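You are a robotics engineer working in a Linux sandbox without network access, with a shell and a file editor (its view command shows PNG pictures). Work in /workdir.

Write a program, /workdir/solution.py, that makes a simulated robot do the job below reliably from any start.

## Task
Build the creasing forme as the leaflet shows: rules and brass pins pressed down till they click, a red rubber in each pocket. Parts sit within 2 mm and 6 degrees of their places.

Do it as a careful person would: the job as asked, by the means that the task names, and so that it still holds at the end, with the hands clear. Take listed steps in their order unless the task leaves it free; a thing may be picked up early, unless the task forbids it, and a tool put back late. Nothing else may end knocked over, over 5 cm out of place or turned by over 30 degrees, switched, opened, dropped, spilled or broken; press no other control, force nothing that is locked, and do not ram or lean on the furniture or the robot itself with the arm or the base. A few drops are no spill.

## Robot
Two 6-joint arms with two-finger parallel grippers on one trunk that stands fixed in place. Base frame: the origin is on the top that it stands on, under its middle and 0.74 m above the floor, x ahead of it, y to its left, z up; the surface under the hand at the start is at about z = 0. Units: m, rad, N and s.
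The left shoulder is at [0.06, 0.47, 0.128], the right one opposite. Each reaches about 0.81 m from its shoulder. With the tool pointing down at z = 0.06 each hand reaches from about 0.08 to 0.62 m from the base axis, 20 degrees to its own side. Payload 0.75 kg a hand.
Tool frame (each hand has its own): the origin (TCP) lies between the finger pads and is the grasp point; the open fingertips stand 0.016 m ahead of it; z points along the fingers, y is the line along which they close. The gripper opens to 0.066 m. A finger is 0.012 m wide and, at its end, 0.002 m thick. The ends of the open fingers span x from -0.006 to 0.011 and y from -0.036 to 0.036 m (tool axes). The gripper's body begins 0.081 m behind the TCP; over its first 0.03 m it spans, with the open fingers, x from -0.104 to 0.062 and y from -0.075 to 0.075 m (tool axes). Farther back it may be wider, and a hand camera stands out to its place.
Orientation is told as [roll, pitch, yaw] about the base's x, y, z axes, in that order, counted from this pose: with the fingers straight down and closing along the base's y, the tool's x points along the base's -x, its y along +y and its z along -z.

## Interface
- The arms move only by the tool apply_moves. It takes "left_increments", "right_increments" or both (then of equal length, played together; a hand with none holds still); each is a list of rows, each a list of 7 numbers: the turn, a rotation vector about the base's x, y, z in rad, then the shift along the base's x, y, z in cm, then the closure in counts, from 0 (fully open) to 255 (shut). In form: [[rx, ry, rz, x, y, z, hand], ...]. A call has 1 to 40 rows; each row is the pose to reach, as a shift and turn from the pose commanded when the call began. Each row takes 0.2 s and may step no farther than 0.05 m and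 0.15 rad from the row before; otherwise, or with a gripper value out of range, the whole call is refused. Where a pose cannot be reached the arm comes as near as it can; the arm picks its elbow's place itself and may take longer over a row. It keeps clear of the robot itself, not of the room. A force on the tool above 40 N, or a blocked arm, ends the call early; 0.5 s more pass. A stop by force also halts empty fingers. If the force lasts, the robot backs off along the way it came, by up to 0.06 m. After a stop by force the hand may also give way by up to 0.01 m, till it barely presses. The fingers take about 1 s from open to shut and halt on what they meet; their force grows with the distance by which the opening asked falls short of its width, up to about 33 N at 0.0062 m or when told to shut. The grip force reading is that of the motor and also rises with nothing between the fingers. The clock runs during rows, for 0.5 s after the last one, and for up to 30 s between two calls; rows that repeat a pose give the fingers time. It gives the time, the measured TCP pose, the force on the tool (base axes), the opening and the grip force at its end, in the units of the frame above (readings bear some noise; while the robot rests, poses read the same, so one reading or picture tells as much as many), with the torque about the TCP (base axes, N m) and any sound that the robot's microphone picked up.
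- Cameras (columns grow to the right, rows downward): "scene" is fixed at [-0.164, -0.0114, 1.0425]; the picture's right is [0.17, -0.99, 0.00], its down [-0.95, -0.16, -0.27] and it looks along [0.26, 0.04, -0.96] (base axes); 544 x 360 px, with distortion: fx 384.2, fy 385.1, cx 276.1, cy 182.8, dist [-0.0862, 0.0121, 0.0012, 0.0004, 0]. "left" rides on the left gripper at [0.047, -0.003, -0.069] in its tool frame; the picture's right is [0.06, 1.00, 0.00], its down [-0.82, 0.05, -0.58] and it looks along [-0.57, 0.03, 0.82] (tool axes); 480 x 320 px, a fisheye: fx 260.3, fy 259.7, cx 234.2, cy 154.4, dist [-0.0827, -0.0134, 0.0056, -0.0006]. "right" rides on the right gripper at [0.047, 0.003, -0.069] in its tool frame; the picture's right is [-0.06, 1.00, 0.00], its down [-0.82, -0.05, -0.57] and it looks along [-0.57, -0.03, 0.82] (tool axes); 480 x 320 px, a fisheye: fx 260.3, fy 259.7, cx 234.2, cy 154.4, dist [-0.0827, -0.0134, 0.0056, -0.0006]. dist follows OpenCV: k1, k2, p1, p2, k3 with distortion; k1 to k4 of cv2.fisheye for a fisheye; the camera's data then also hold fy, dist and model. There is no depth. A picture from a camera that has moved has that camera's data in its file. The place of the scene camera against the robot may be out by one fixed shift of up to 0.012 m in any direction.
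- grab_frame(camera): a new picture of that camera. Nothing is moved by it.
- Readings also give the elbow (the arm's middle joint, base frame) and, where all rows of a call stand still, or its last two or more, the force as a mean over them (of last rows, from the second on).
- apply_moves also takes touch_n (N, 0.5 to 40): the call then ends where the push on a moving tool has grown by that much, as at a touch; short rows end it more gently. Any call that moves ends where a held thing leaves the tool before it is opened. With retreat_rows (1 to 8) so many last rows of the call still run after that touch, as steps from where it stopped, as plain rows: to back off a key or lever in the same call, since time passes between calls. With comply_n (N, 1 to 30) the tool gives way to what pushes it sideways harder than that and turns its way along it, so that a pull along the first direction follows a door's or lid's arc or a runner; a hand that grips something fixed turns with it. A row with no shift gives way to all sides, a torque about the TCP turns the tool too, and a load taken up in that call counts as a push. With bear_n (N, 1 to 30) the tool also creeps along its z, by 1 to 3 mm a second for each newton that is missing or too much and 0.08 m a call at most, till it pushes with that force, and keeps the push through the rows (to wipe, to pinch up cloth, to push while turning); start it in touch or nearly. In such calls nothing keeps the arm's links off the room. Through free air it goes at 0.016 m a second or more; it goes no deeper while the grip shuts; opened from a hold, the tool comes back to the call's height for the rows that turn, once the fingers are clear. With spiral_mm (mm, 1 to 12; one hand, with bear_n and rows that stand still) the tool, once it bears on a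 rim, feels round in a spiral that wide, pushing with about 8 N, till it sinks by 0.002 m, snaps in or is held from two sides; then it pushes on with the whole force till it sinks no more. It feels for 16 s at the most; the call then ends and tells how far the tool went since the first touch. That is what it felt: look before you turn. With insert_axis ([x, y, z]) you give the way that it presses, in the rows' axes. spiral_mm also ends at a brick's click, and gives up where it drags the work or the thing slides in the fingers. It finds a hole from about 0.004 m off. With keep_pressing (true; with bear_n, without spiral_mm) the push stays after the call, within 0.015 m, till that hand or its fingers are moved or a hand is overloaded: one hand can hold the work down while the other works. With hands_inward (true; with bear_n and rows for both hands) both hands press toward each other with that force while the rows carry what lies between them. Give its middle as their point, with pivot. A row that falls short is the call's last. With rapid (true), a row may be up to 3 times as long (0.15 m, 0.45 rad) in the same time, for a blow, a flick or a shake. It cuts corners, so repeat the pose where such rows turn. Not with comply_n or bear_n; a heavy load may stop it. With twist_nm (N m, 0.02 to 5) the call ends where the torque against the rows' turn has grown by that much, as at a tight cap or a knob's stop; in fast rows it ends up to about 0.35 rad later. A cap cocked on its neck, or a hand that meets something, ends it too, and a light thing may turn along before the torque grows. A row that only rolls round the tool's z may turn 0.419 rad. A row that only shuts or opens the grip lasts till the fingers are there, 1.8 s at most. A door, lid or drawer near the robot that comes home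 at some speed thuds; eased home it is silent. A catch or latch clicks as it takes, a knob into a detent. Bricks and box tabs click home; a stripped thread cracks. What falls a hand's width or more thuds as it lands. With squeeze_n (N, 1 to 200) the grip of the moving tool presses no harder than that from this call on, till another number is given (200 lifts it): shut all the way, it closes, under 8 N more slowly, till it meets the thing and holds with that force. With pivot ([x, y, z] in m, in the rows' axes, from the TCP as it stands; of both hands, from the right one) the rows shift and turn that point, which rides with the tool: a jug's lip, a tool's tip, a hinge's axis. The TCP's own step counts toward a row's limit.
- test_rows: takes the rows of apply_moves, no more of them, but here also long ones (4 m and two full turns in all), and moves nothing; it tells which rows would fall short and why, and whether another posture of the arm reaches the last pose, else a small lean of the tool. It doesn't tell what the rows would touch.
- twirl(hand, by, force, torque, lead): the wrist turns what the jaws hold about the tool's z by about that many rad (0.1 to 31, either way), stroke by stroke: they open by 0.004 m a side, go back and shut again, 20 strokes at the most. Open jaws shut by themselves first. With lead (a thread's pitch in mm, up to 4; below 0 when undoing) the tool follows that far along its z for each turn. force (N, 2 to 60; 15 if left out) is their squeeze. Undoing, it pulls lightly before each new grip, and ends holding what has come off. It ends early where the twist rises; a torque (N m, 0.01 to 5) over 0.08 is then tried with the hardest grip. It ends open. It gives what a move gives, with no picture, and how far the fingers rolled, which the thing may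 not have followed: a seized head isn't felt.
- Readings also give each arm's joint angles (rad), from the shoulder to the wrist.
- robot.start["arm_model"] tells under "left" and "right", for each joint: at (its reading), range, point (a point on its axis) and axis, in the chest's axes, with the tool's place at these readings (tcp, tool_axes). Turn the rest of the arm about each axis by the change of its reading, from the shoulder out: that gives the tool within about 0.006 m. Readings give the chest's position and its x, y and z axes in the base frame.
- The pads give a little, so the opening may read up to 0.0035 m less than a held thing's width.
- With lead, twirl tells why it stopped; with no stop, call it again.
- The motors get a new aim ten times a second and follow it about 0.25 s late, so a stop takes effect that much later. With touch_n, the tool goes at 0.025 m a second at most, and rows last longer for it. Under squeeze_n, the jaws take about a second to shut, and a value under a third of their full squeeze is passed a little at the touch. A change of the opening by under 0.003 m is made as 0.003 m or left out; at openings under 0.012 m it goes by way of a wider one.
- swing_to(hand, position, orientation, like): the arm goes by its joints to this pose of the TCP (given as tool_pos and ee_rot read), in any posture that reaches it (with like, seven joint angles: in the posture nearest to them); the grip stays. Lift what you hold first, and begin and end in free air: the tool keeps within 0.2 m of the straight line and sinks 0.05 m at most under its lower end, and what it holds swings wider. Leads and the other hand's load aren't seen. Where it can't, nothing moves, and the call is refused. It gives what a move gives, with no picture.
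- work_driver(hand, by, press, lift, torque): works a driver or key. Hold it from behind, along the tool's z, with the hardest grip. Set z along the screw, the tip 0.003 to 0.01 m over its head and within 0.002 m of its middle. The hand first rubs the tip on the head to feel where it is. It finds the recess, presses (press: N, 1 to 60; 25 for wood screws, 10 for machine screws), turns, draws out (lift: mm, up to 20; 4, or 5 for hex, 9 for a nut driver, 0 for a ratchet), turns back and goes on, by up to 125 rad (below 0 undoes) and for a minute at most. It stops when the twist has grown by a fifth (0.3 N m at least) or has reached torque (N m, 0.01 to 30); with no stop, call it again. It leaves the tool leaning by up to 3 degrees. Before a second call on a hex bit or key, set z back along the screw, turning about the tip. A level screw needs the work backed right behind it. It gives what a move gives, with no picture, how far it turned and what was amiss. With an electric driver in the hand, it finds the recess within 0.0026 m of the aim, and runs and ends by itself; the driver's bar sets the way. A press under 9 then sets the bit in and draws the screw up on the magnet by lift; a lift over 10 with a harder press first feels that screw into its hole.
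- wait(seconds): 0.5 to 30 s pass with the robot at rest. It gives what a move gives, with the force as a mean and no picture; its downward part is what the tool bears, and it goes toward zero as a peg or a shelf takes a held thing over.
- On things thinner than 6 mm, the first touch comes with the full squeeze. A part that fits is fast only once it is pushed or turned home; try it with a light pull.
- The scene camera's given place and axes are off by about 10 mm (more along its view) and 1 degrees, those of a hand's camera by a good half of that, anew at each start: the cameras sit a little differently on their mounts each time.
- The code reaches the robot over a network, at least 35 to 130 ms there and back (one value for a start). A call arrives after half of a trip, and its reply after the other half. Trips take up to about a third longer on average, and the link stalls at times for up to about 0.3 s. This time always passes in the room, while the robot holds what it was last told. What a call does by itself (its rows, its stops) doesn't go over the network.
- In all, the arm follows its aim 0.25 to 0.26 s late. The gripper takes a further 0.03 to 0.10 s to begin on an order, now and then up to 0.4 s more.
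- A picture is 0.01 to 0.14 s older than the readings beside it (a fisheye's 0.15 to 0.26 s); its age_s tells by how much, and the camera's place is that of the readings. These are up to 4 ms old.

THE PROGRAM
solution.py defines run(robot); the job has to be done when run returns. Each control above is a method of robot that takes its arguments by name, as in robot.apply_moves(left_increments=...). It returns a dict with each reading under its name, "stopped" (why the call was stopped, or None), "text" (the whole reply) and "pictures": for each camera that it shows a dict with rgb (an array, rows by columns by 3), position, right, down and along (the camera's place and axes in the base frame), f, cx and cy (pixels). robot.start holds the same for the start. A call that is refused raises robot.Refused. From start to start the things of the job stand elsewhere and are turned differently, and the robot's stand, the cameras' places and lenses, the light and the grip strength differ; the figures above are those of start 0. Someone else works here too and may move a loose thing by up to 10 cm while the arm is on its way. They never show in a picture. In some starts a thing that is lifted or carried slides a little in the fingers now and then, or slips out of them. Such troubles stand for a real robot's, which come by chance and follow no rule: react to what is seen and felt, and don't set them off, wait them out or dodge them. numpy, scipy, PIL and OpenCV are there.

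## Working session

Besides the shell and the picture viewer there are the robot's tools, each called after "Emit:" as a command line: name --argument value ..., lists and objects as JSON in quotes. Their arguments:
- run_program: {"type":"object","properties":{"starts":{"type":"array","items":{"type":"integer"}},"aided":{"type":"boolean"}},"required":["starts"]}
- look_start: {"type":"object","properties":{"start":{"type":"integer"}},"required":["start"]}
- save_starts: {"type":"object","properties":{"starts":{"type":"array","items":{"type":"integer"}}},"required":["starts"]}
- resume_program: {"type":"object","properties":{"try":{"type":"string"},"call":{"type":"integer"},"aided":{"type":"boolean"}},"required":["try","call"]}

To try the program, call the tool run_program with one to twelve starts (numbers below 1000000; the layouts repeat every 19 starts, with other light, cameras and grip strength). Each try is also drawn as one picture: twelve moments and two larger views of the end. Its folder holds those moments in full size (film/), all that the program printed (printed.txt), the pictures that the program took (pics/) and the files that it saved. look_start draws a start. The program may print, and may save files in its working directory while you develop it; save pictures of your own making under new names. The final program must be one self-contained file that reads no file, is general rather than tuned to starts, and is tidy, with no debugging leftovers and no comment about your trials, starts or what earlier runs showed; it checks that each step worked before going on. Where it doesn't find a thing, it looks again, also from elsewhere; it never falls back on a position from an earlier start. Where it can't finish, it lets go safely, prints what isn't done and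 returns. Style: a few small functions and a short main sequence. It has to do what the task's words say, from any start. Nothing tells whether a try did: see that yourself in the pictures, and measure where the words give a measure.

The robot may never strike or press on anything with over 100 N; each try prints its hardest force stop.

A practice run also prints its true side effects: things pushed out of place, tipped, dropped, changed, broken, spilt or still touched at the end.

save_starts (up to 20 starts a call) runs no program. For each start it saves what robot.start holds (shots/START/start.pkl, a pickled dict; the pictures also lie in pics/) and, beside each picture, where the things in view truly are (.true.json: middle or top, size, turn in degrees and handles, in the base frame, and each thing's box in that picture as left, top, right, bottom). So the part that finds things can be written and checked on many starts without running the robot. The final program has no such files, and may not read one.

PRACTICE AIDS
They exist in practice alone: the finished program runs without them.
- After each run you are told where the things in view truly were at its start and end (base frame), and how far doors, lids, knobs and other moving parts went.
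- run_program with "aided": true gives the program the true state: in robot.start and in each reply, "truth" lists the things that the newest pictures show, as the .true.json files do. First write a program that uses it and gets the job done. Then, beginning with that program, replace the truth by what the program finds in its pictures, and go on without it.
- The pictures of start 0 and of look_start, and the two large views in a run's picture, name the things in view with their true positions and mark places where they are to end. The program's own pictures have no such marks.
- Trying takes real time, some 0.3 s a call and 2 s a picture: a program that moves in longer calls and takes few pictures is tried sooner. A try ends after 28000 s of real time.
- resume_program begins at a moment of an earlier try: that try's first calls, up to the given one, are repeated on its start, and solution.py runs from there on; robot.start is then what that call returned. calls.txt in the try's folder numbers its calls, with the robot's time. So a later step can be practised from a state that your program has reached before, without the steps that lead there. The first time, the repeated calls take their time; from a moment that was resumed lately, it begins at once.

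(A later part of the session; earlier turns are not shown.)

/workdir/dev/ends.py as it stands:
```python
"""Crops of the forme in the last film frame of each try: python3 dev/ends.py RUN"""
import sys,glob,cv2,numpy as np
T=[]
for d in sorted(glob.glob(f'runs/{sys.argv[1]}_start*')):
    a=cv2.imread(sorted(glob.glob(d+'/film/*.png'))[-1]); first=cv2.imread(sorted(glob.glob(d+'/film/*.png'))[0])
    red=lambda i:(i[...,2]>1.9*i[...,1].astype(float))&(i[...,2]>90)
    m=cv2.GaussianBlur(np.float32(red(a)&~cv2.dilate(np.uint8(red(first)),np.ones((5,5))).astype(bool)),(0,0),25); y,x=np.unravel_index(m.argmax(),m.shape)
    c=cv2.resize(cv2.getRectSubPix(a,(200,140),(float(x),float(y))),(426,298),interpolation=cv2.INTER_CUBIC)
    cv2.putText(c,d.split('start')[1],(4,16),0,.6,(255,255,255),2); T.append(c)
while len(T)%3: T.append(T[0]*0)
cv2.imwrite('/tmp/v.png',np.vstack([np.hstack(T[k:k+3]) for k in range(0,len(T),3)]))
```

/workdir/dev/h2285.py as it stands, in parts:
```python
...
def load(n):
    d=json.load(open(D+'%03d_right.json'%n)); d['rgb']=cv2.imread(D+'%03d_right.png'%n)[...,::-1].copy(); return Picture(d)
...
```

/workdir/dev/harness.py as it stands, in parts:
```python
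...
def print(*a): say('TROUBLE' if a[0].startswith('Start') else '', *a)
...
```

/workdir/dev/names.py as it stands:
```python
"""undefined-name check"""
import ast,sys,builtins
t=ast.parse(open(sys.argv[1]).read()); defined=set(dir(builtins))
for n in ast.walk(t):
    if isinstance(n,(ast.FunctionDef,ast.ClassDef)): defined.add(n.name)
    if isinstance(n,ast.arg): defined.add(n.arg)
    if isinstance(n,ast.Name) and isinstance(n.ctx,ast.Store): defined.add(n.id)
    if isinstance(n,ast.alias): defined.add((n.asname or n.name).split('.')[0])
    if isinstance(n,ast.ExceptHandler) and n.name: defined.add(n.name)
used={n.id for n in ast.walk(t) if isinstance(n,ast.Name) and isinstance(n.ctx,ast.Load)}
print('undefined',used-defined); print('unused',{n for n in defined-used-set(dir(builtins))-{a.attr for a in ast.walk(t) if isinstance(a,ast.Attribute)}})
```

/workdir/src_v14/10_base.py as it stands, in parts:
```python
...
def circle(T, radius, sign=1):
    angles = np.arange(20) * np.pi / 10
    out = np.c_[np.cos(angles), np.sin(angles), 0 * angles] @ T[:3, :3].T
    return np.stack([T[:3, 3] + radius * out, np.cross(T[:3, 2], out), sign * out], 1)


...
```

View /tmp/v.png

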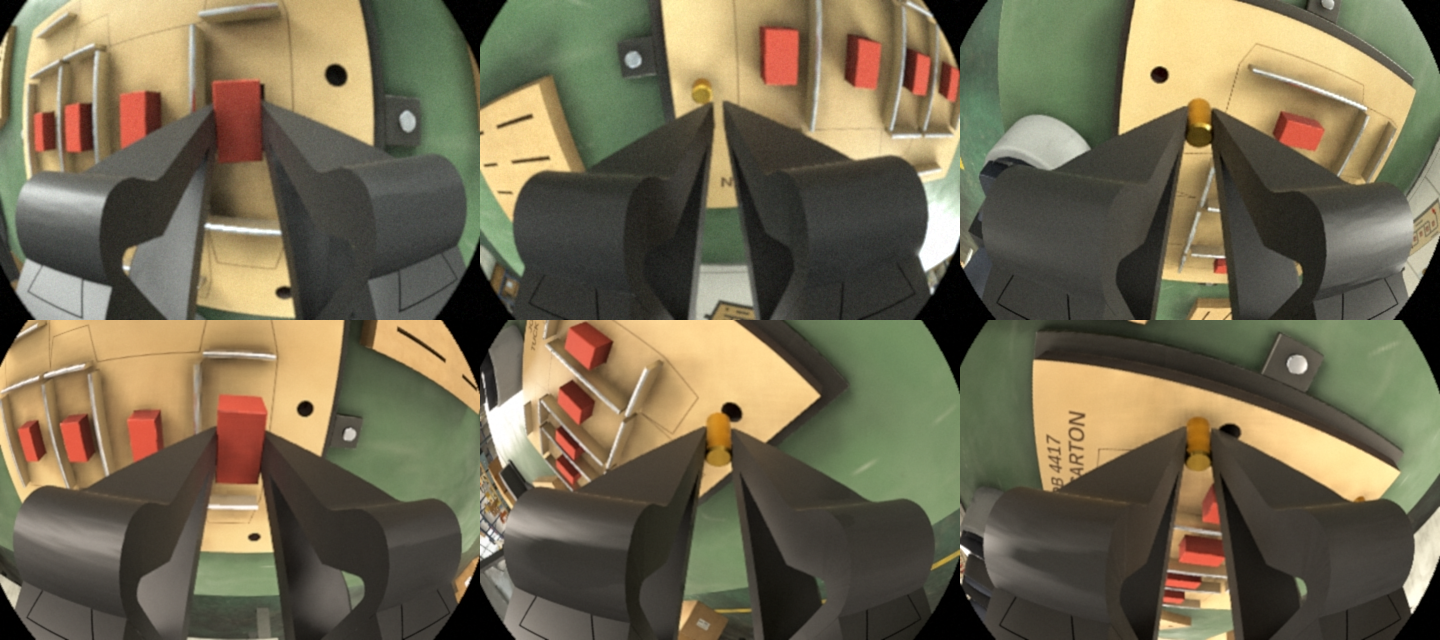

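Emit:
run_program --starts '[5712,5713,5714,5715,5716,5717,5718,5724]'

```text
start 5712: the program ran to its end; ended at 1508 s after 1484 calls; force stops 0; side effects: none; picture: runs/061_start5712/film.png
truly, at the start (base frame, m): ejection rubber middle [0.163, 0.119, 0.009], turned 95.0 degrees; ejection rubber middle [0.346, 0.098, 0.009], turned 52.0 degrees; ejection rubber middle [0.252, 0.139, 0.009], turned 140.0 degrees; ejection rubber middle [0.318, 0.321, 0.009], turned 100.0 degrees; long creasing rule middle [0.206, -0.371, 0.022], turned 98.0 degrees; long creasing rule middle [0.201, -0.335, 0.022], turned 98.0 degrees; long creasing rule middle [0.196, -0.3, 0.022], turned 98.0 degrees; long creasing rule middle [0.191, -0.264, 0.022], turned 98.0 degrees; medium creasing rule middle [0.194, 0.255, 0.022], turned 108.0 degrees; medium creasing rule middle [0.16, 0.244, 0.022], turned 108.0 degrees; medium creasing rule middle [0.126, 0.233, 0.022], turned 108.0 degrees; medium creasing rule middle [0.091, 0.222, 0.022], turned 108.0 degrees; short creasing rule middle [0.172, 0.326, 0.022], turned 108.0 degrees; short creasing rule middle [0.138, 0.315, 0.022], turned 108.0 degrees; short creasing rule middle [0.103, 0.304, 0.022], turned 108.0 degrees; short creasing rule middle [0.069, 0.293, 0.022], turned 108.0 degrees
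truly, at the end (base frame, m): ejection rubber middle [0.175, -0.13, 0.021], turned 90.0 degrees; ejection rubber middle [0.175, -0.03, 0.021], turned 90.0 degrees; ejection rubber middle [0.175, -0.08, 0.021], turned -90.0 degrees; ejection rubber middle [0.175, 0.02, 0.021], turned 90.0 degrees; long creasing rule middle [0.175, 0.0, 0.017], turned 90.0 degrees; long creasing rule middle [0.175, -0.06, 0.017], turned 90.0 degrees; long creasing rule middle [0.175, -0.1, 0.017], turned 90.0 degrees; long creasing rule middle [0.175, -0.16, 0.017], turned 90.0 degrees; medium creasing rule middle [0.128, -0.13, 0.017], turned 90.0 degrees; medium creasing rule middle [0.222, -0.03, 0.017], turned 90.0 degrees; medium creasing rule middle [0.26, -0.03, 0.017], turned 90.0 degrees; medium creasing rule middle [0.09, -0.13, 0.017], turned 90.0 degrees; short creasing rule middle [0.222, -0.08, 0.017], turned 90.0 degrees; short creasing rule middle [0.128, -0.08, 0.017], turned 90.0 degrees; short creasing rule middle [0.128, 0.02, 0.017], turned 90.0 degrees; short creasing rule middle [0.222, 0.02, 0.017], turned 90.0 degrees
The forme is built.

start 5713: the program ran to its end; ended at 1331 s after 1284 calls; force stops 0; side effects: none; picture: runs/061_start5713/film.png
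truly, at the start (base frame, m): ejection rubber middle [0.317, 0.09, 0.009], turned 63.0 degrees; ejection rubber middle [0.257, 0.16, 0.009], turned 99.0 degrees; ejection rubber middle [0.345, 0.254, 0.009], turned 75.0 degrees; ejection rubber middle [0.274, 0.218, 0.009], turned 123.0 degrees; long creasing rule middle [0.199, -0.356, 0.022], turned 59.0 degrees; long creasing rule middle [0.218, -0.325, 0.022], turned 59.0 degrees; long creasing rule middle [0.236, -0.294, 0.022], turned 59.0 degrees; long creasing rule middle [0.255, -0.263, 0.022], turned 59.0 degrees; medium creasing rule middle [0.16, 0.164, 0.022], turned 97.0 degrees; medium creasing rule middle [0.124, 0.16, 0.022], turned 97.0 degrees; medium creasing rule middle [0.088, 0.156, 0.022], turned 97.0 degrees; medium creasing rule middle [0.053, 0.151, 0.022], turned 97.0 degrees; short creasing rule middle [0.151, 0.238, 0.022], turned 97.0 degrees; short creasing rule middle [0.115, 0.234, 0.022], turned 97.0 degrees; short creasing rule middle [0.079, 0.229, 0.022], turned 97.0 degrees; short creasing rule middle [0.044, 0.225, 0.022], turned 97.0 degrees
truly, at the end (base frame, m): ejection rubber middle [0.175, -0.08, 0.021], turned 90.0 degrees; ejection rubber middle [0.175, -0.13, 0.021], turned 90.0 degrees; ejection rubber middle [0.175, 0.02, 0.021], turned 90.0 degrees; ejection rubber middle [0.175, -0.03, 0.021], turned 90.0 degrees; long creasing rule middle [0.175, 0.0, 0.017], turned 90.0 degrees; long creasing rule middle [0.175, -0.06, 0.017], turned 90.0 degrees; long creasing rule middle [0.175, -0.1, 0.017], turned 90.0 degrees; long creasing rule middle [0.175, -0.16, 0.017], turned 90.0 degrees; medium creasing rule middle [0.128, -0.13, 0.017], turned 90.0 degrees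; medium creasing rule middle [0.26, -0.03, 0.017], turned 90.0 degrees; medium creasing rule middle [0.09, -0.13, 0.017], turned 90.0 degrees; medium creasing rule middle [0.222, -0.03, 0.017], turned 90.0 degrees; short creasing rule middle [0.222, 0.02, 0.017], turned 90.0 degrees; short creasing rule middle [0.128, -0.08, 0.017], turned 90.0 degrees; short creasing rule middle [0.222, -0.08, 0.017], turned 90.0 degrees; short creasing rule middle [0.128, 0.02, 0.017], turned 90.0 degrees
Starting afresh: the rubber was not seen.
The forme is built.

start 5714: the program ran to its end; ended at 1467 s after 1441 calls; force stops 0; side effects: none; picture: runs/061_start5714/film.png
truly, at the start (base frame, m): ejection rubber middle [0.335, 0.089, 0.009], turned 85.0 degrees; ejection rubber middle [0.34, 0.205, 0.009], turned 66.0 degrees; ejection rubber middle [0.356, 0.281, 0.009], turned 132.0 degrees; ejection rubber middle [0.283, 0.215, 0.009], turned 59.0 degrees; long creasing rule middle [0.256, -0.403, 0.022], turned 87.0 degrees; long creasing rule middle [0.258, -0.367, 0.022], turned 87.0 degrees; long creasing rule middle [0.26, -0.331, 0.022], turned 87.0 degrees; long creasing rule middle [0.262, -0.295, 0.022], turned 87.0 degrees; medium creasing rule middle [0.185, 0.166, 0.022], turned 69.0 degrees; medium creasing rule middle [0.151, 0.179, 0.022], turned 69.0 degrees; medium creasing rule middle [0.117, 0.192, 0.022], turned 69.0 degrees; medium creasing rule middle [0.084, 0.204, 0.022], turned 69.0 degrees; short creasing rule middle [0.211, 0.236, 0.022], turned 69.0 degrees; short creasing rule middle [0.177, 0.248, 0.022], turned 69.0 degrees; short creasing rule middle [0.143, 0.261, 0.022], turned 69.0 degrees; short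 creasing rule middle [0.11, 0.274, 0.022], turned 69.0 degrees
truly, at the end (base frame, m): ejection rubber middle [0.175, 0.02, 0.021], turned 90.0 degrees; ejection rubber middle [0.175, -0.03, 0.021], turned 90.0 degrees; ejection rubber middle [0.175, -0.08, 0.021], turned 90.0 degrees; ejection rubber middle [0.175, -0.13, 0.021], turned 90.0 degrees; long creasing rule middle [0.175, 0.0, 0.017], turned 90.0 degrees; long creasing rule middle [0.175, -0.06, 0.017], turned 90.0 degrees; long creasing rule middle [0.175, -0.1, 0.017], turned 90.0 degrees; long creasing rule middle [0.175, -0.16, 0.017], turned 90.0 degrees; medium creasing rule middle [0.128, -0.13, 0.017], turned 90.0 degrees; medium creasing rule middle [0.09, -0.13, 0.017], turned 90.0 degrees; medium creasing rule middle [0.26, -0.03, 0.017], turned 90.0 degrees; medium creasing rule middle [0.222, -0.03, 0.017], turned 90.0 degrees; short creasing rule middle [0.222, 0.02, 0.017], turned 90.0 degrees; short creasing rule middle [0.128, -0.08, 0.017], turned 90.0 degrees; short creasing rule middle [0.222, -0.08, 0.017], turned 90.0 degrees; short creasing rule middle [0.128, 0.02, 0.017], turned 90.0 degrees
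The forme is built.

start 5715: the program ran to its end; ended at 1434 s after 1281 calls; force stops 0; side effects: none; picture: runs/061_start5715/film.png
truly, at the start (base frame, m): ejection rubber middle [0.082, -0.154, 0.009], turned -43.0 degrees; ejection rubber middle [0.045, -0.208, 0.009], turned -118.0 degrees; ejection rubber middle [0.042, -0.247, 0.009], turned -93.0 degrees; ejection rubber middle [0.126, -0.305, 0.009], turned -96.0 degrees; long creasing rule middle [0.307, 0.283, 0.022], turned -94.0 degrees; long creasing rule middle [0.304, 0.247, 0.022], turned -94.0 degrees; long creasing rule middle [0.302, 0.211, 0.022], turned -94.0 degrees; long creasing rule middle [0.299, 0.175, 0.022], turned -94.0 degrees; medium creasing rule middle [0.206, -0.204, 0.022], turned -78.0 degrees; medium creasing rule middle [0.241, -0.196, 0.022], turned -78.0 degrees; medium creasing rule middle [0.276, -0.189, 0.022], turned -78.0 degrees; medium creasing rule middle [0.312, -0.182, 0.022], turned -78.0 degrees; short creasing rule middle [0.221, -0.276, 0.022], turned -78.0 degrees; short creasing rule middle [0.256, -0.269, 0.022], turned -78.0 degrees; short creasing rule middle [0.291, -0.262, 0.022], turned -78.0 degrees; short creasing rule middle [0.326, -0.254, 0.022], turned -78.0 degrees
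truly, at the end (base frame, m): ejection rubber middle [0.175, -0.07, 0.021], turned -90.0 degrees; ejection rubber middle [0.175, -0.02, 0.021], turned 90.0 degrees; ejection rubber middle [0.175, 0.03, 0.021], turned 90.0 degrees; ejection rubber middle [0.175, 0.08, 0.021], turned -90.0 degrees; long creasing rule middle [0.175, 0.11, 0.017], turned 90.0 degrees; long creasing rule middle [0.175, 0.05, 0.017], turned 90.0 degrees; long creasing rule middle [0.175, 0.01, 0.017], turned 90.0 degrees; long creasing rule middle [0.175, -0.05, 0.017], turned 90.0 degrees; medium creasing rule middle [0.09, -0.02, 0.017], turned -90.0 degrees; medium creasing rule middle [0.26, 0.08, 0.017], turned -90.0 degrees; medium creasing rule middle [0.222, 0.08, 0.017], turned -90.0 degrees; medium creasing rule middle [0.128, -0.02, 0.017], turned -90.0 degrees; short creasing rule middle [0.222, 0.03, 0.017], turned -90.0 degrees; short creasing rule middle [0.222, -0.07, 0.017], turned -90.0 degrees; short creasing rule middle [0.128, -0.07, 0.017], turned -90.0 degrees; short creasing rule middle [0.128, 0.03, 0.017], turned -90.0 degrees
Starting afresh: the brass pin was not gripped.
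The forme is built.

start 5716: the program ran to its end; ended at 1232 s after 1140 calls; force stops 0; side effects: none; picture: runs/061_start5716/film.png
truly, at the start (base frame, m): ejection rubber middle [0.025, -0.092, 0.009], turned -86.0 degrees; ejection rubber middle [0.144, -0.305, 0.009], turned -129.0 degrees; ejection rubber middle [0.07, -0.227, 0.009], turned -96.0 degrees; ejection rubber middle [0.016, -0.252, 0.009], turned -101.0 degrees; long creasing rule middle [0.261, 0.37, 0.022], turned -54.0 degrees; long creasing rule middle [0.282, 0.341, 0.022], turned -54.0 degrees; long creasing rule middle [0.303, 0.312, 0.022], turned -54.0 degrees; long creasing rule middle [0.324, 0.283, 0.022], turned -54.0 degrees; medium creasing rule middle [0.215, -0.224, 0.022], turned -89.0 degrees; medium creasing rule middle [0.251, -0.224, 0.022], turned -89.0 degrees; medium creasing rule middle [0.287, -0.223, 0.022], turned -89.0 degrees; medium creasing rule middle [0.323, -0.223, 0.022], turned -89.0 degrees; short creasing rule middle [0.216, -0.298, 0.022], turned -89.0 degrees; short creasing rule middle [0.252, -0.298, 0.022], turned -89.0 degrees; short creasing rule middle [0.288, -0.297, 0.022], turned -89.0 degrees; short creasing rule middle [0.324, -0.297, 0.022], turned -89.0 degrees
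truly, at the end (base frame, m): ejection rubber middle [0.175, -0.02, 0.021], turned -90.0 degrees; ejection rubber middle [0.175, 0.08, 0.021], turned 90.0 degrees; ejection rubber middle [0.175, 0.03, 0.021], turned 90.0 degrees; ejection rubber middle [0.175, -0.07, 0.021], turned 90.0 degrees; long creasing rule middle [0.175, -0.05, 0.017], turned -90.0 degrees; long creasing rule middle [0.175, 0.01, 0.017], turned -90.0 degrees; long creasing rule middle [0.175, 0.05, 0.017], turned -90.0 degrees; long creasing rule middle [0.175, 0.11, 0.017], turned 90.0 degrees; medium creasing rule middle [0.26, 0.08, 0.017], turned -90.0 degrees; medium creasing rule middle [0.09, -0.02, 0.017], turned -90.0 degrees; medium creasing rule middle [0.222, 0.08, 0.017], turned -90.0 degrees; short creasing rule middle [0.222, -0.07, 0.017], turned -90.0 degrees; brass lay pin middle [0.087, 0.095, 0.018], turned -94.0 degrees; brass lay pin middle [0.193, -0.109, 0.017], turned -43.0 degrees; brass lay pin middle [0.087, -0.09, 0.018], turned -97.0 degrees; long rule holder middle [0.281, 0.31, 0.009], turned -53.0 degrees
The forme is built.

start 5717: the program ran to its end; ended at 1417 s after 1223 calls; force stops 0; side effects: none; picture: runs/061_start5717/film.png
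truly, at the start (base frame, m): ejection rubber middle [0.022, -0.178, 0.009], turned -93.0 degrees; ejection rubber middle [-0.001, -0.224, 0.009], turned -92.0 degrees; ejection rubber middle [0.041, -0.32, 0.009], turned -92.0 degrees; ejection rubber middle [0.127, -0.348, 0.009], turned -127.0 degrees; long creasing rule middle [0.116, 0.317, 0.022], turned -99.0 degrees; long creasing rule middle [0.111, 0.281, 0.022], turned -99.0 degrees; long creasing rule middle [0.105, 0.245, 0.022], turned -99.0 degrees; long creasing rule middle [0.1, 0.21, 0.022], turned -99.0 degrees; medium creasing rule middle [0.207, -0.252, 0.022], turned -63.0 degrees; medium creasing rule middle [0.239, -0.236, 0.022], turned -63.0 degrees; medium creasing rule middle [0.271, -0.219, 0.022], turned -63.0 degrees; medium creasing rule middle [0.303, -0.203, 0.022], turned -63.0 degrees; short creasing rule middle [0.24, -0.318, 0.022], turned -63.0 degrees; short creasing rule middle [0.272, -0.302, 0.022], turned -63.0 degrees; short creasing rule middle [0.304, -0.286, 0.022], turned -63.0 degrees; short creasing rule middle [0.336, -0.269, 0.022], turned -63.0 degrees
truly, at the end (base frame, m): ejection rubber middle [0.175, -0.02, 0.021], turned 89.0 degrees; ejection rubber middle [0.175, -0.07, 0.021], turned 90.0 degrees; ejection rubber middle [0.175, 0.03, 0.021], turned -91.0 degrees; ejection rubber middle [0.175, 0.08, 0.021], turned 90.0 degrees; long creasing rule middle [0.175, 0.11, 0.017], turned -90.0 degrees; long creasing rule middle [0.175, -0.05, 0.017], turned -90.0 degrees; long creasing rule middle [0.175, 0.01, 0.017], turned -90.0 degrees; long creasing rule middle [0.175, 0.05, 0.017], turned -90.0 degrees; medium creasing rule middle [0.26, 0.08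, 0.017], turned -90.0 degrees; medium creasing rule middle [0.222, 0.08, 0.017], turned -90.0 degrees; medium creasing rule middle [0.128, -0.02, 0.017], turned 90.0 degrees; short creasing rule middle [0.128, 0.03, 0.017], turned -90.0 degrees; short creasing rule middle [0.222, 0.03, 0.017], turned -91.0 degrees; short creasing rule middle [0.222, -0.07, 0.017], turned -90.0 degrees; brass lay pin middle [0.087, 0.095, 0.018], turned -46.0 degrees; brass lay pin middle [0.193, -0.109, 0.018], turned -158.0 degrees
Starting afresh: stopped in row 3 (right hand): the held thing left the tool; the commanded pose is now the measured one.
Starting afresh: the arm fell short.
Starting afresh: the arm fell short.
Starting afresh: the arm fell short.
Starting afresh: the arm fell short.
The forme is built.

start 5718: the program ran to its end; ended at 1280 s after 1204 calls; force stops 0; side effects: none; picture: runs/061_start5718/film.png
truly, at the start (base frame, m): ejection rubber middle [0.016, -0.107, 0.009], turned -78.0 degrees; ejection rubber middle [0.135, -0.275, 0.009], turned -93.0 degrees; ejection rubber middle [0.132, -0.324, 0.009], turned -87.0 degrees; ejection rubber middle [0.091, -0.267, 0.009], turned -89.0 degrees; long creasing rule middle [0.15, 0.318, 0.022], turned -95.0 degrees; long creasing rule middle [0.147, 0.282, 0.022], turned -95.0 degrees; long creasing rule middle [0.143, 0.247, 0.022], turned -95.0 degrees; long creasing rule middle [0.14, 0.211, 0.022], turned -95.0 degrees; medium creasing rule middle [0.208, -0.27, 0.022], turned -86.0 degrees; medium creasing rule middle [0.244, -0.268, 0.022], turned -86.0 degrees; medium creasing rule middle [0.28, -0.265, 0.022], turned -86.0 degrees; medium creasing rule middle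 [0.316, -0.262, 0.022], turned -86.0 degrees; short creasing rule middle [0.214, -0.344, 0.022], turned -86.0 degrees; short creasing rule middle [0.249, -0.342, 0.022], turned -86.0 degrees; short creasing rule middle [0.285, -0.339, 0.022], turned -86.0 degrees; short creasing rule middle [0.321, -0.336, 0.022], turned -86.0 degrees
truly, at the end (base frame, m): ejection rubber middle [0.175, -0.02, 0.021], turned -90.0 degrees; ejection rubber middle [0.175, 0.03, 0.021], turned -90.0 degrees; ejection rubber middle [0.175, 0.08, 0.021], turned -90.0 degrees; ejection rubber middle [0.175, -0.07, 0.021], turned -90.0 degrees; long creasing rule middle [0.175, 0.11, 0.017], turned -90.0 degrees; long creasing rule middle [0.175, -0.05, 0.017], turned -90.0 degrees; long creasing rule middle [0.175, 0.01, 0.017], turned -90.0 degrees; long creasing rule middle [0.175, 0.05, 0.017], turned -90.0 degrees; medium creasing rule middle [0.09, -0.02, 0.017], turned -90.0 degrees; medium creasing rule middle [0.26, 0.08, 0.017], turned -90.0 degrees; medium creasing rule middle [0.222, 0.08, 0.017], turned -90.0 degrees; medium creasing rule middle [0.128, -0.02, 0.017], turned 90.0 degrees; short creasing rule middle [0.222, -0.07, 0.017], turned -90.0 degrees; short creasing rule middle [0.222, 0.03, 0.017], turned -90.0 degrees; short creasing rule middle [0.128, -0.07, 0.017], turned -90.0 degrees; short creasing rule middle [0.128, 0.03, 0.017], turned -90.0 degrees
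The forme is built.

start 5724: the program ran to its end; ended at 1850 s after 1643 calls; force stops 1, the hardest at 42 N; side effects: none; picture: runs/061_start5724/film.png
truly, at the start (base frame, m): ejection rubber middle [0.562, 0.158, 0.009], turned 129.0 degrees; ejection rubber middle [0.562, 0.217, 0.009], turned 102.0 degrees; ejection rubber middle [0.598, 0.274, 0.009], turned 126.0 degrees; ejection rubber middle [0.541, 0.373, 0.009], turned 103.0 degrees; long creasing rule middle [0.36, -0.373, 0.022], turned 72.0 degrees; long creasing rule middle [0.371, -0.338, 0.022], turned 72.0 degrees; long creasing rule middle [0.382, -0.304, 0.022], turned 72.0 degrees; long creasing rule middle [0.393, -0.27, 0.022], turned 72.0 degrees; medium creasing rule middle [0.455, 0.27, 0.022], turned 89.0 degrees; medium creasing rule middle [0.419, 0.27, 0.022], turned 89.0 degrees; medium creasing rule middle [0.383, 0.271, 0.022], turned 89.0 degrees; medium creasing rule middle [0.347, 0.272, 0.022], turned 89.0 degrees; short creasing rule middle [0.457, 0.344, 0.022], turned 89.0 degrees; short creasing rule middle [0.421, 0.344, 0.022], turned 89.0 degrees; short creasing rule middle [0.385, 0.345, 0.022], turned 89.0 degrees; short creasing rule middle [0.349, 0.346, 0.022], turned 89.0 degrees
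truly, at the end (base frame, m): ejection rubber middle [0.425, 0.07, 0.021], turned 90.0 degrees; ejection rubber middle [0.425, -0.03, 0.021], turned 90.0 degrees; ejection rubber middle [0.425, 0.02, 0.021], turned 90.0 degrees; ejection rubber middle [0.425, -0.08, 0.021], turned 90.0 degrees; long creasing rule middle [0.425, 0.05, 0.017], turned -90.0 degrees; long creasing rule middle [0.425, -0.01, 0.017], turned -90.0 degrees; long creasing rule middle [0.425, -0.05, 0.017], turned 90.0 degrees; long creasing rule middle [0.425, -0.11, 0.017], turned 90.0 degrees; medium creasing rule middle [0.378, -0.08, 0.017], turned 90.0 degrees; medium creasing rule middle [0.472, 0.02, 0.017], turned 90.0 degrees; medium creasing rule middle [0.51, 0.02, 0.017], turned -90.0 degrees; medium creasing rule middle [0.34, -0.08, 0.017], turned 90.0 degrees; short creasing rule middle [0.378, -0.03, 0.017], turned 90.0 degrees; short creasing rule middle [0.378, 0.07, 0.017], turned 90.0 degrees; short creasing rule middle [0.472, 0.07, 0.017], turned 90.0 degrees; short creasing rule middle [0.472, -0.03, 0.017], turned 90.0 degrees
The forme is built.
```

```bash
cd /workdir && cmp solution.py final_v2.py && cmp solution.py runs/061_start5717/solution.py && echo same && python3 dev/ends.py 061 && cat runs/061_*/printed.txt | sort | uniq -c
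```

```text
same
      1 Starting afresh: stopped in row 3 (right hand): the held thing left the tool; the commanded pose is now the measured one.
      4 Starting afresh: the arm fell short.
      1 Starting afresh: the brass pin was not gripped.
      1 Starting afresh: the rubber was not seen.
      8 The forme is built.
```

View /tmp/v.png

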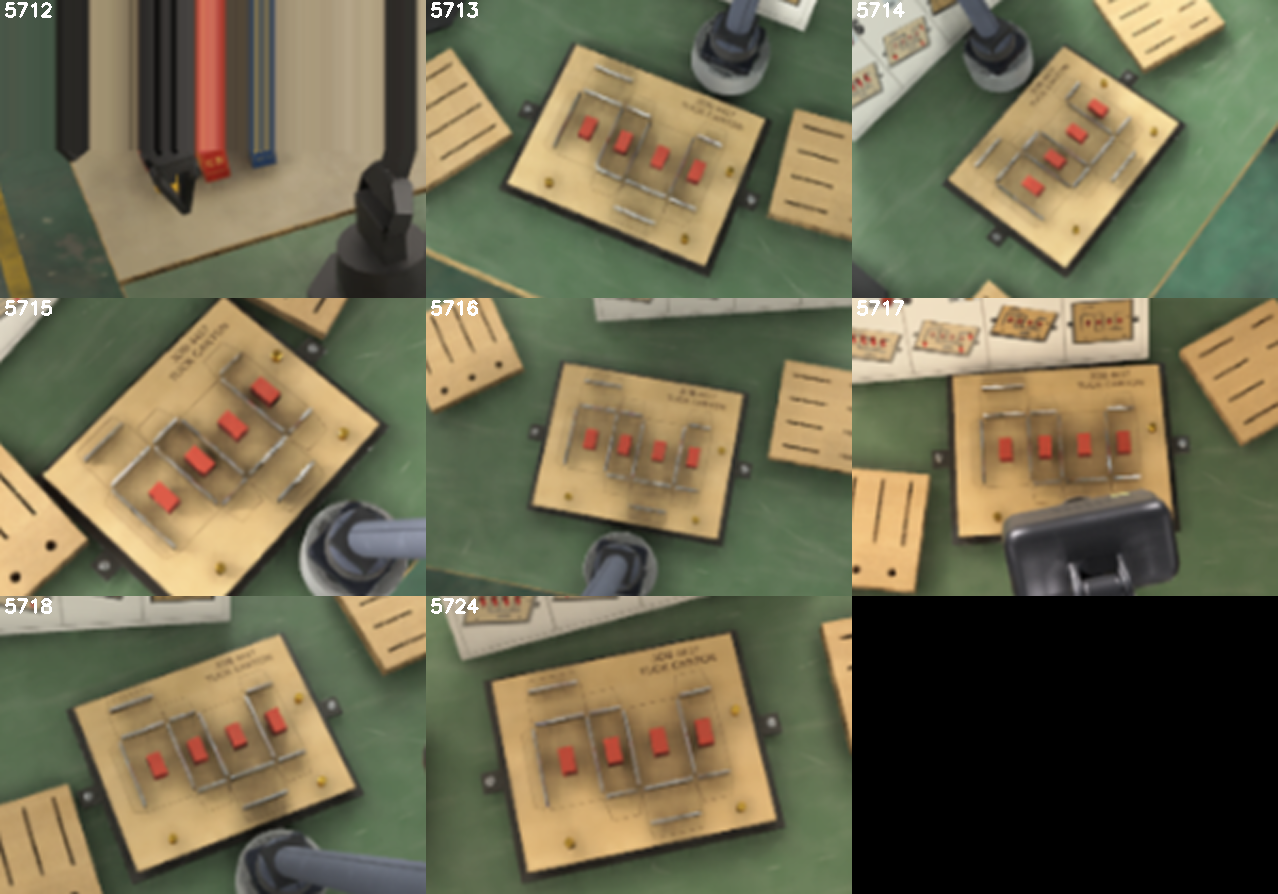

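```bash
cd /workdir && python3 - <<'EOF'
import glob,cv2,json,numpy as np
a=cv2.imread(sorted(glob.glob('runs/061_start5712/film/*.png'))[-1])
P=sorted((p for p in glob.glob('runs/061_start5717/pics/*.png') if 'scene' not in p),key=lambda p:int(p.split('/')[-1].split('_')[0]))[-110:]
def best(point):
    out=[]
    for p in P:
        j=json.load(open(p[:-4]+'.json')); d=np.array(point)-j['position']; c=np.array([j['right'],j['down'],j['along']])@d
        t=np.arctan2(np.hypot(*c[:2]),c[2]); u=c[:2]/np.hypot(*c[:2])*t*260+[234,154]
        if 15<u[1]<105 and 60<u[0]<420 and np.linalg.norm(d)<0.22: out.append(p)
    return out
pin=best([0.087,-0.09,0.028]); med=best([0.09,-0.02,0.028]); sh=best([0.128,-0.07,0.028])
print(pin[-3:],med[-3:],sh[-3:])
ims=[cv2.resize(a,(480,320))]+[cv2.imread(p) for p in (pin[-1],med[-1],sh[-1],sh[len(sh)//2],med[len(med)//2])]
cv2.imwrite('/tmp/v.png',np.vstack([np.hstack(ims[:3]),np.hstack(ims[3:])]))
EOF
```

```text
['runs/061_start5717/pics/1135_left.png', 'runs/061_start5717/pics/1137_left.png', 'runs/061_start5717/pics/1139_left.png'] [] ['runs/061_start5717/pics/1137_left.png', 'runs/061_start5717/pics/1139_left.png', 'runs/061_start5717/pics/1141_left.png']Traceback (most recent call last):
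  File "<stdin>", line 13, in <module>
IndexError: list index out of range
```

View /tmp/v.png

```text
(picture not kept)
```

```bash
cd /workdir && python3 - <<'EOF'
import glob,cv2,json,numpy as np
a=cv2.imread(sorted(glob.glob('runs/061_start5712/film/*.png'))[-1])
P=sorted((p for p in glob.glob('runs/061_start5717/pics/*.png') if 'scene' not in p),key=lambda p:int(p.split('/')[-1].split('_')[0]))
def best(point):
    out=[]
    for p in P:
        j=json.load(open(p[:-4]+'.json')); d=np.array(point)-j['position']; c=np.array([j['right'],j['down'],j['along']])@d
        t=np.arctan2(np.hypot(*c[:2]),c[2]); u=c[:2]/np.hypot(*c[:2])*t*260+[234,154]
        if 15<u[1]<110 and 40<u[0]<440 and np.linalg.norm(d)<0.25: out.append((p,u))
    return out
def mark(e):
    i=cv2.imread(e[0]); cv2.circle(i,tuple(int(v) for v in e[1]),26,(255,0,255),1); cv2.putText(i,e[0].split('/')[-1],(4,312),0,.5,(255,255,255),1); return i
pin=best([0.087,-0.09,0.028]); med=best([0.09,-0.02,0.028]); sh=best([0.128,-0.07,0.028])
print([e[0].split('/')[-1] for e in pin[-6:]],[e[0].split('/')[-1] for e in med[-4:]],P[-1])
ims=[cv2.resize(a,(480,320)),mark(pin[-1]),mark(med[-1]),mark(sh[-1])]
cv2.imwrite('/tmp/w.png',np.vstack([np.hstack(ims[:2]),np.hstack(ims[2:])]))
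EOF
```

```text
['1133_left.png', '1135_left.png', '1137_left.png', '1139_left.png', '1141_left.png', '1143_left.png'] ['701_left.png', '703_left.png', '705_left.png', '707_left.png'] runs/061_start5717/pics/1268_left.png
```

View /tmp/w.png

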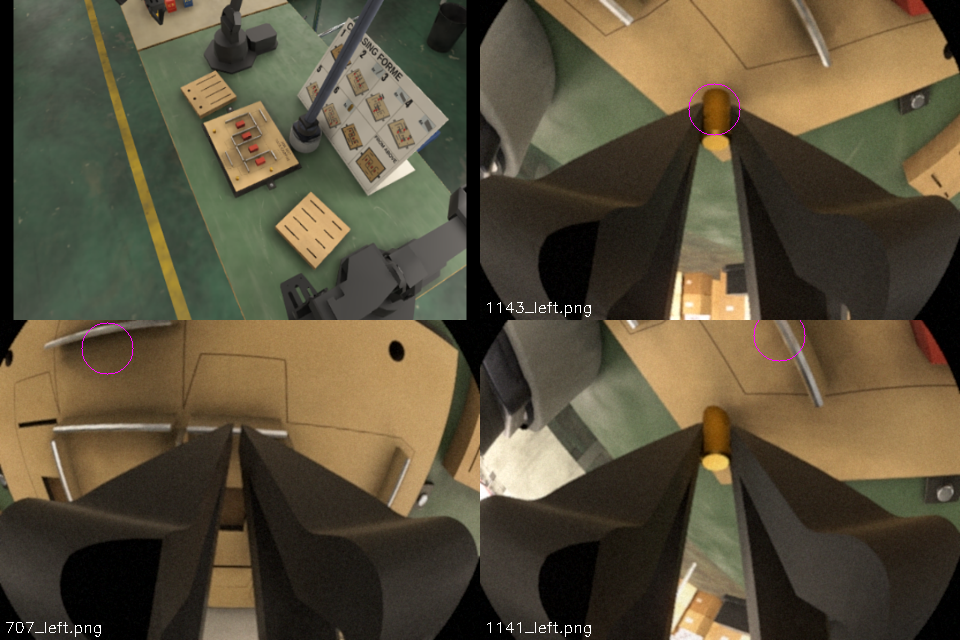

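```bash
cd /workdir && python3 - <<'EOF'
import glob,cv2,numpy as np
a=cv2.imread('runs/061_start5717/film.png'); print(a.shape)
h=a.shape[0]; cv2.imwrite('/tmp/w.png',a[int(h*0.52):])
EOF
python3 dev/names.py solution.py; grep -n -i -E "truth|trial|start [0-9]|earlier|debug|pickle|open\(|imwrite|sleep" solution.py; grep -n "print(" solution.py; grep -n "^import\|^from" solution.py; grep -c "#" solution.py; grep -n "#" solution.py | grep -v -- "-----" | cut -c1-150
```

```text
(1000, 1280, 3)
undefined set()
unused {'run', '_'}
1491:            print(f'Starting afresh: {trouble}.')
1508:    print('Not fitted: ' + ', '.join(missing) + '.' if missing else 'The forme is built.')
2:from collections import namedtuple
3:from contextlib import suppress
4:from itertools import product
6:import cv2
7:import numpy as np
8:from scipy import ndimage
9:from scipy.optimize import least_squares
10:from scipy.spatial.transform import Rotation
16
121:# An edge model is an array of samples: a point, the edge's direction, and the way to its brighter side.
320:# Outer, end and inner edge of a finger (tool frame, y from its pad), each with the way off the finger.
1068:# A part goes in corner first: the corner is swept against the seat's side and then its end, and the part is set upright.
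1069:# Each stage leads to a row in so many steps. Its second half is repeated if the corner then stands too high or too deep.
1070:#                       shift (mm)       share of tilt  push (N)         steps  highest
1071:#                       along across up  roll pitch     along across up
```

View /tmp/w.png

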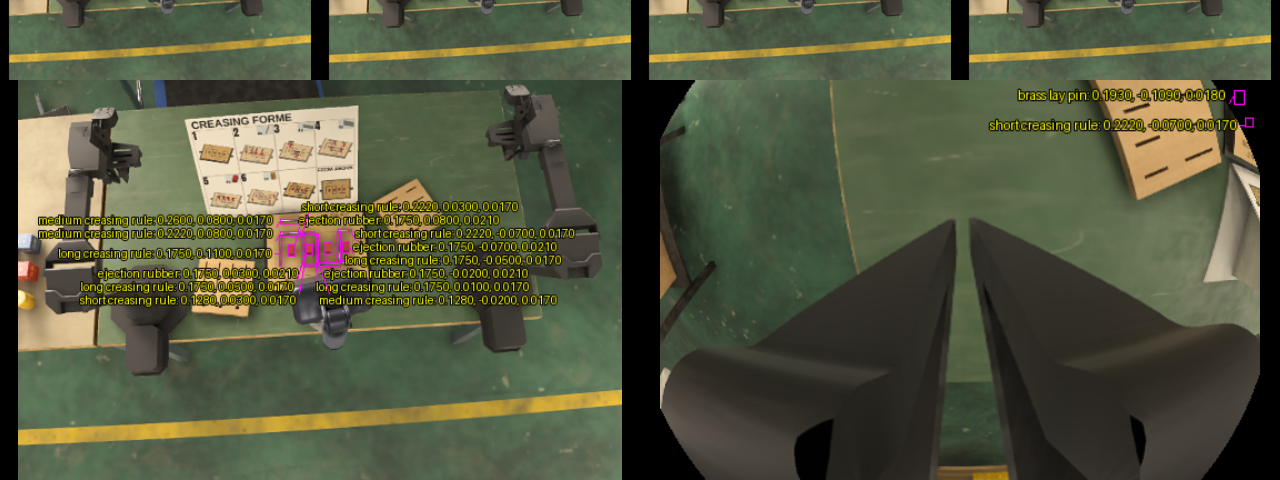

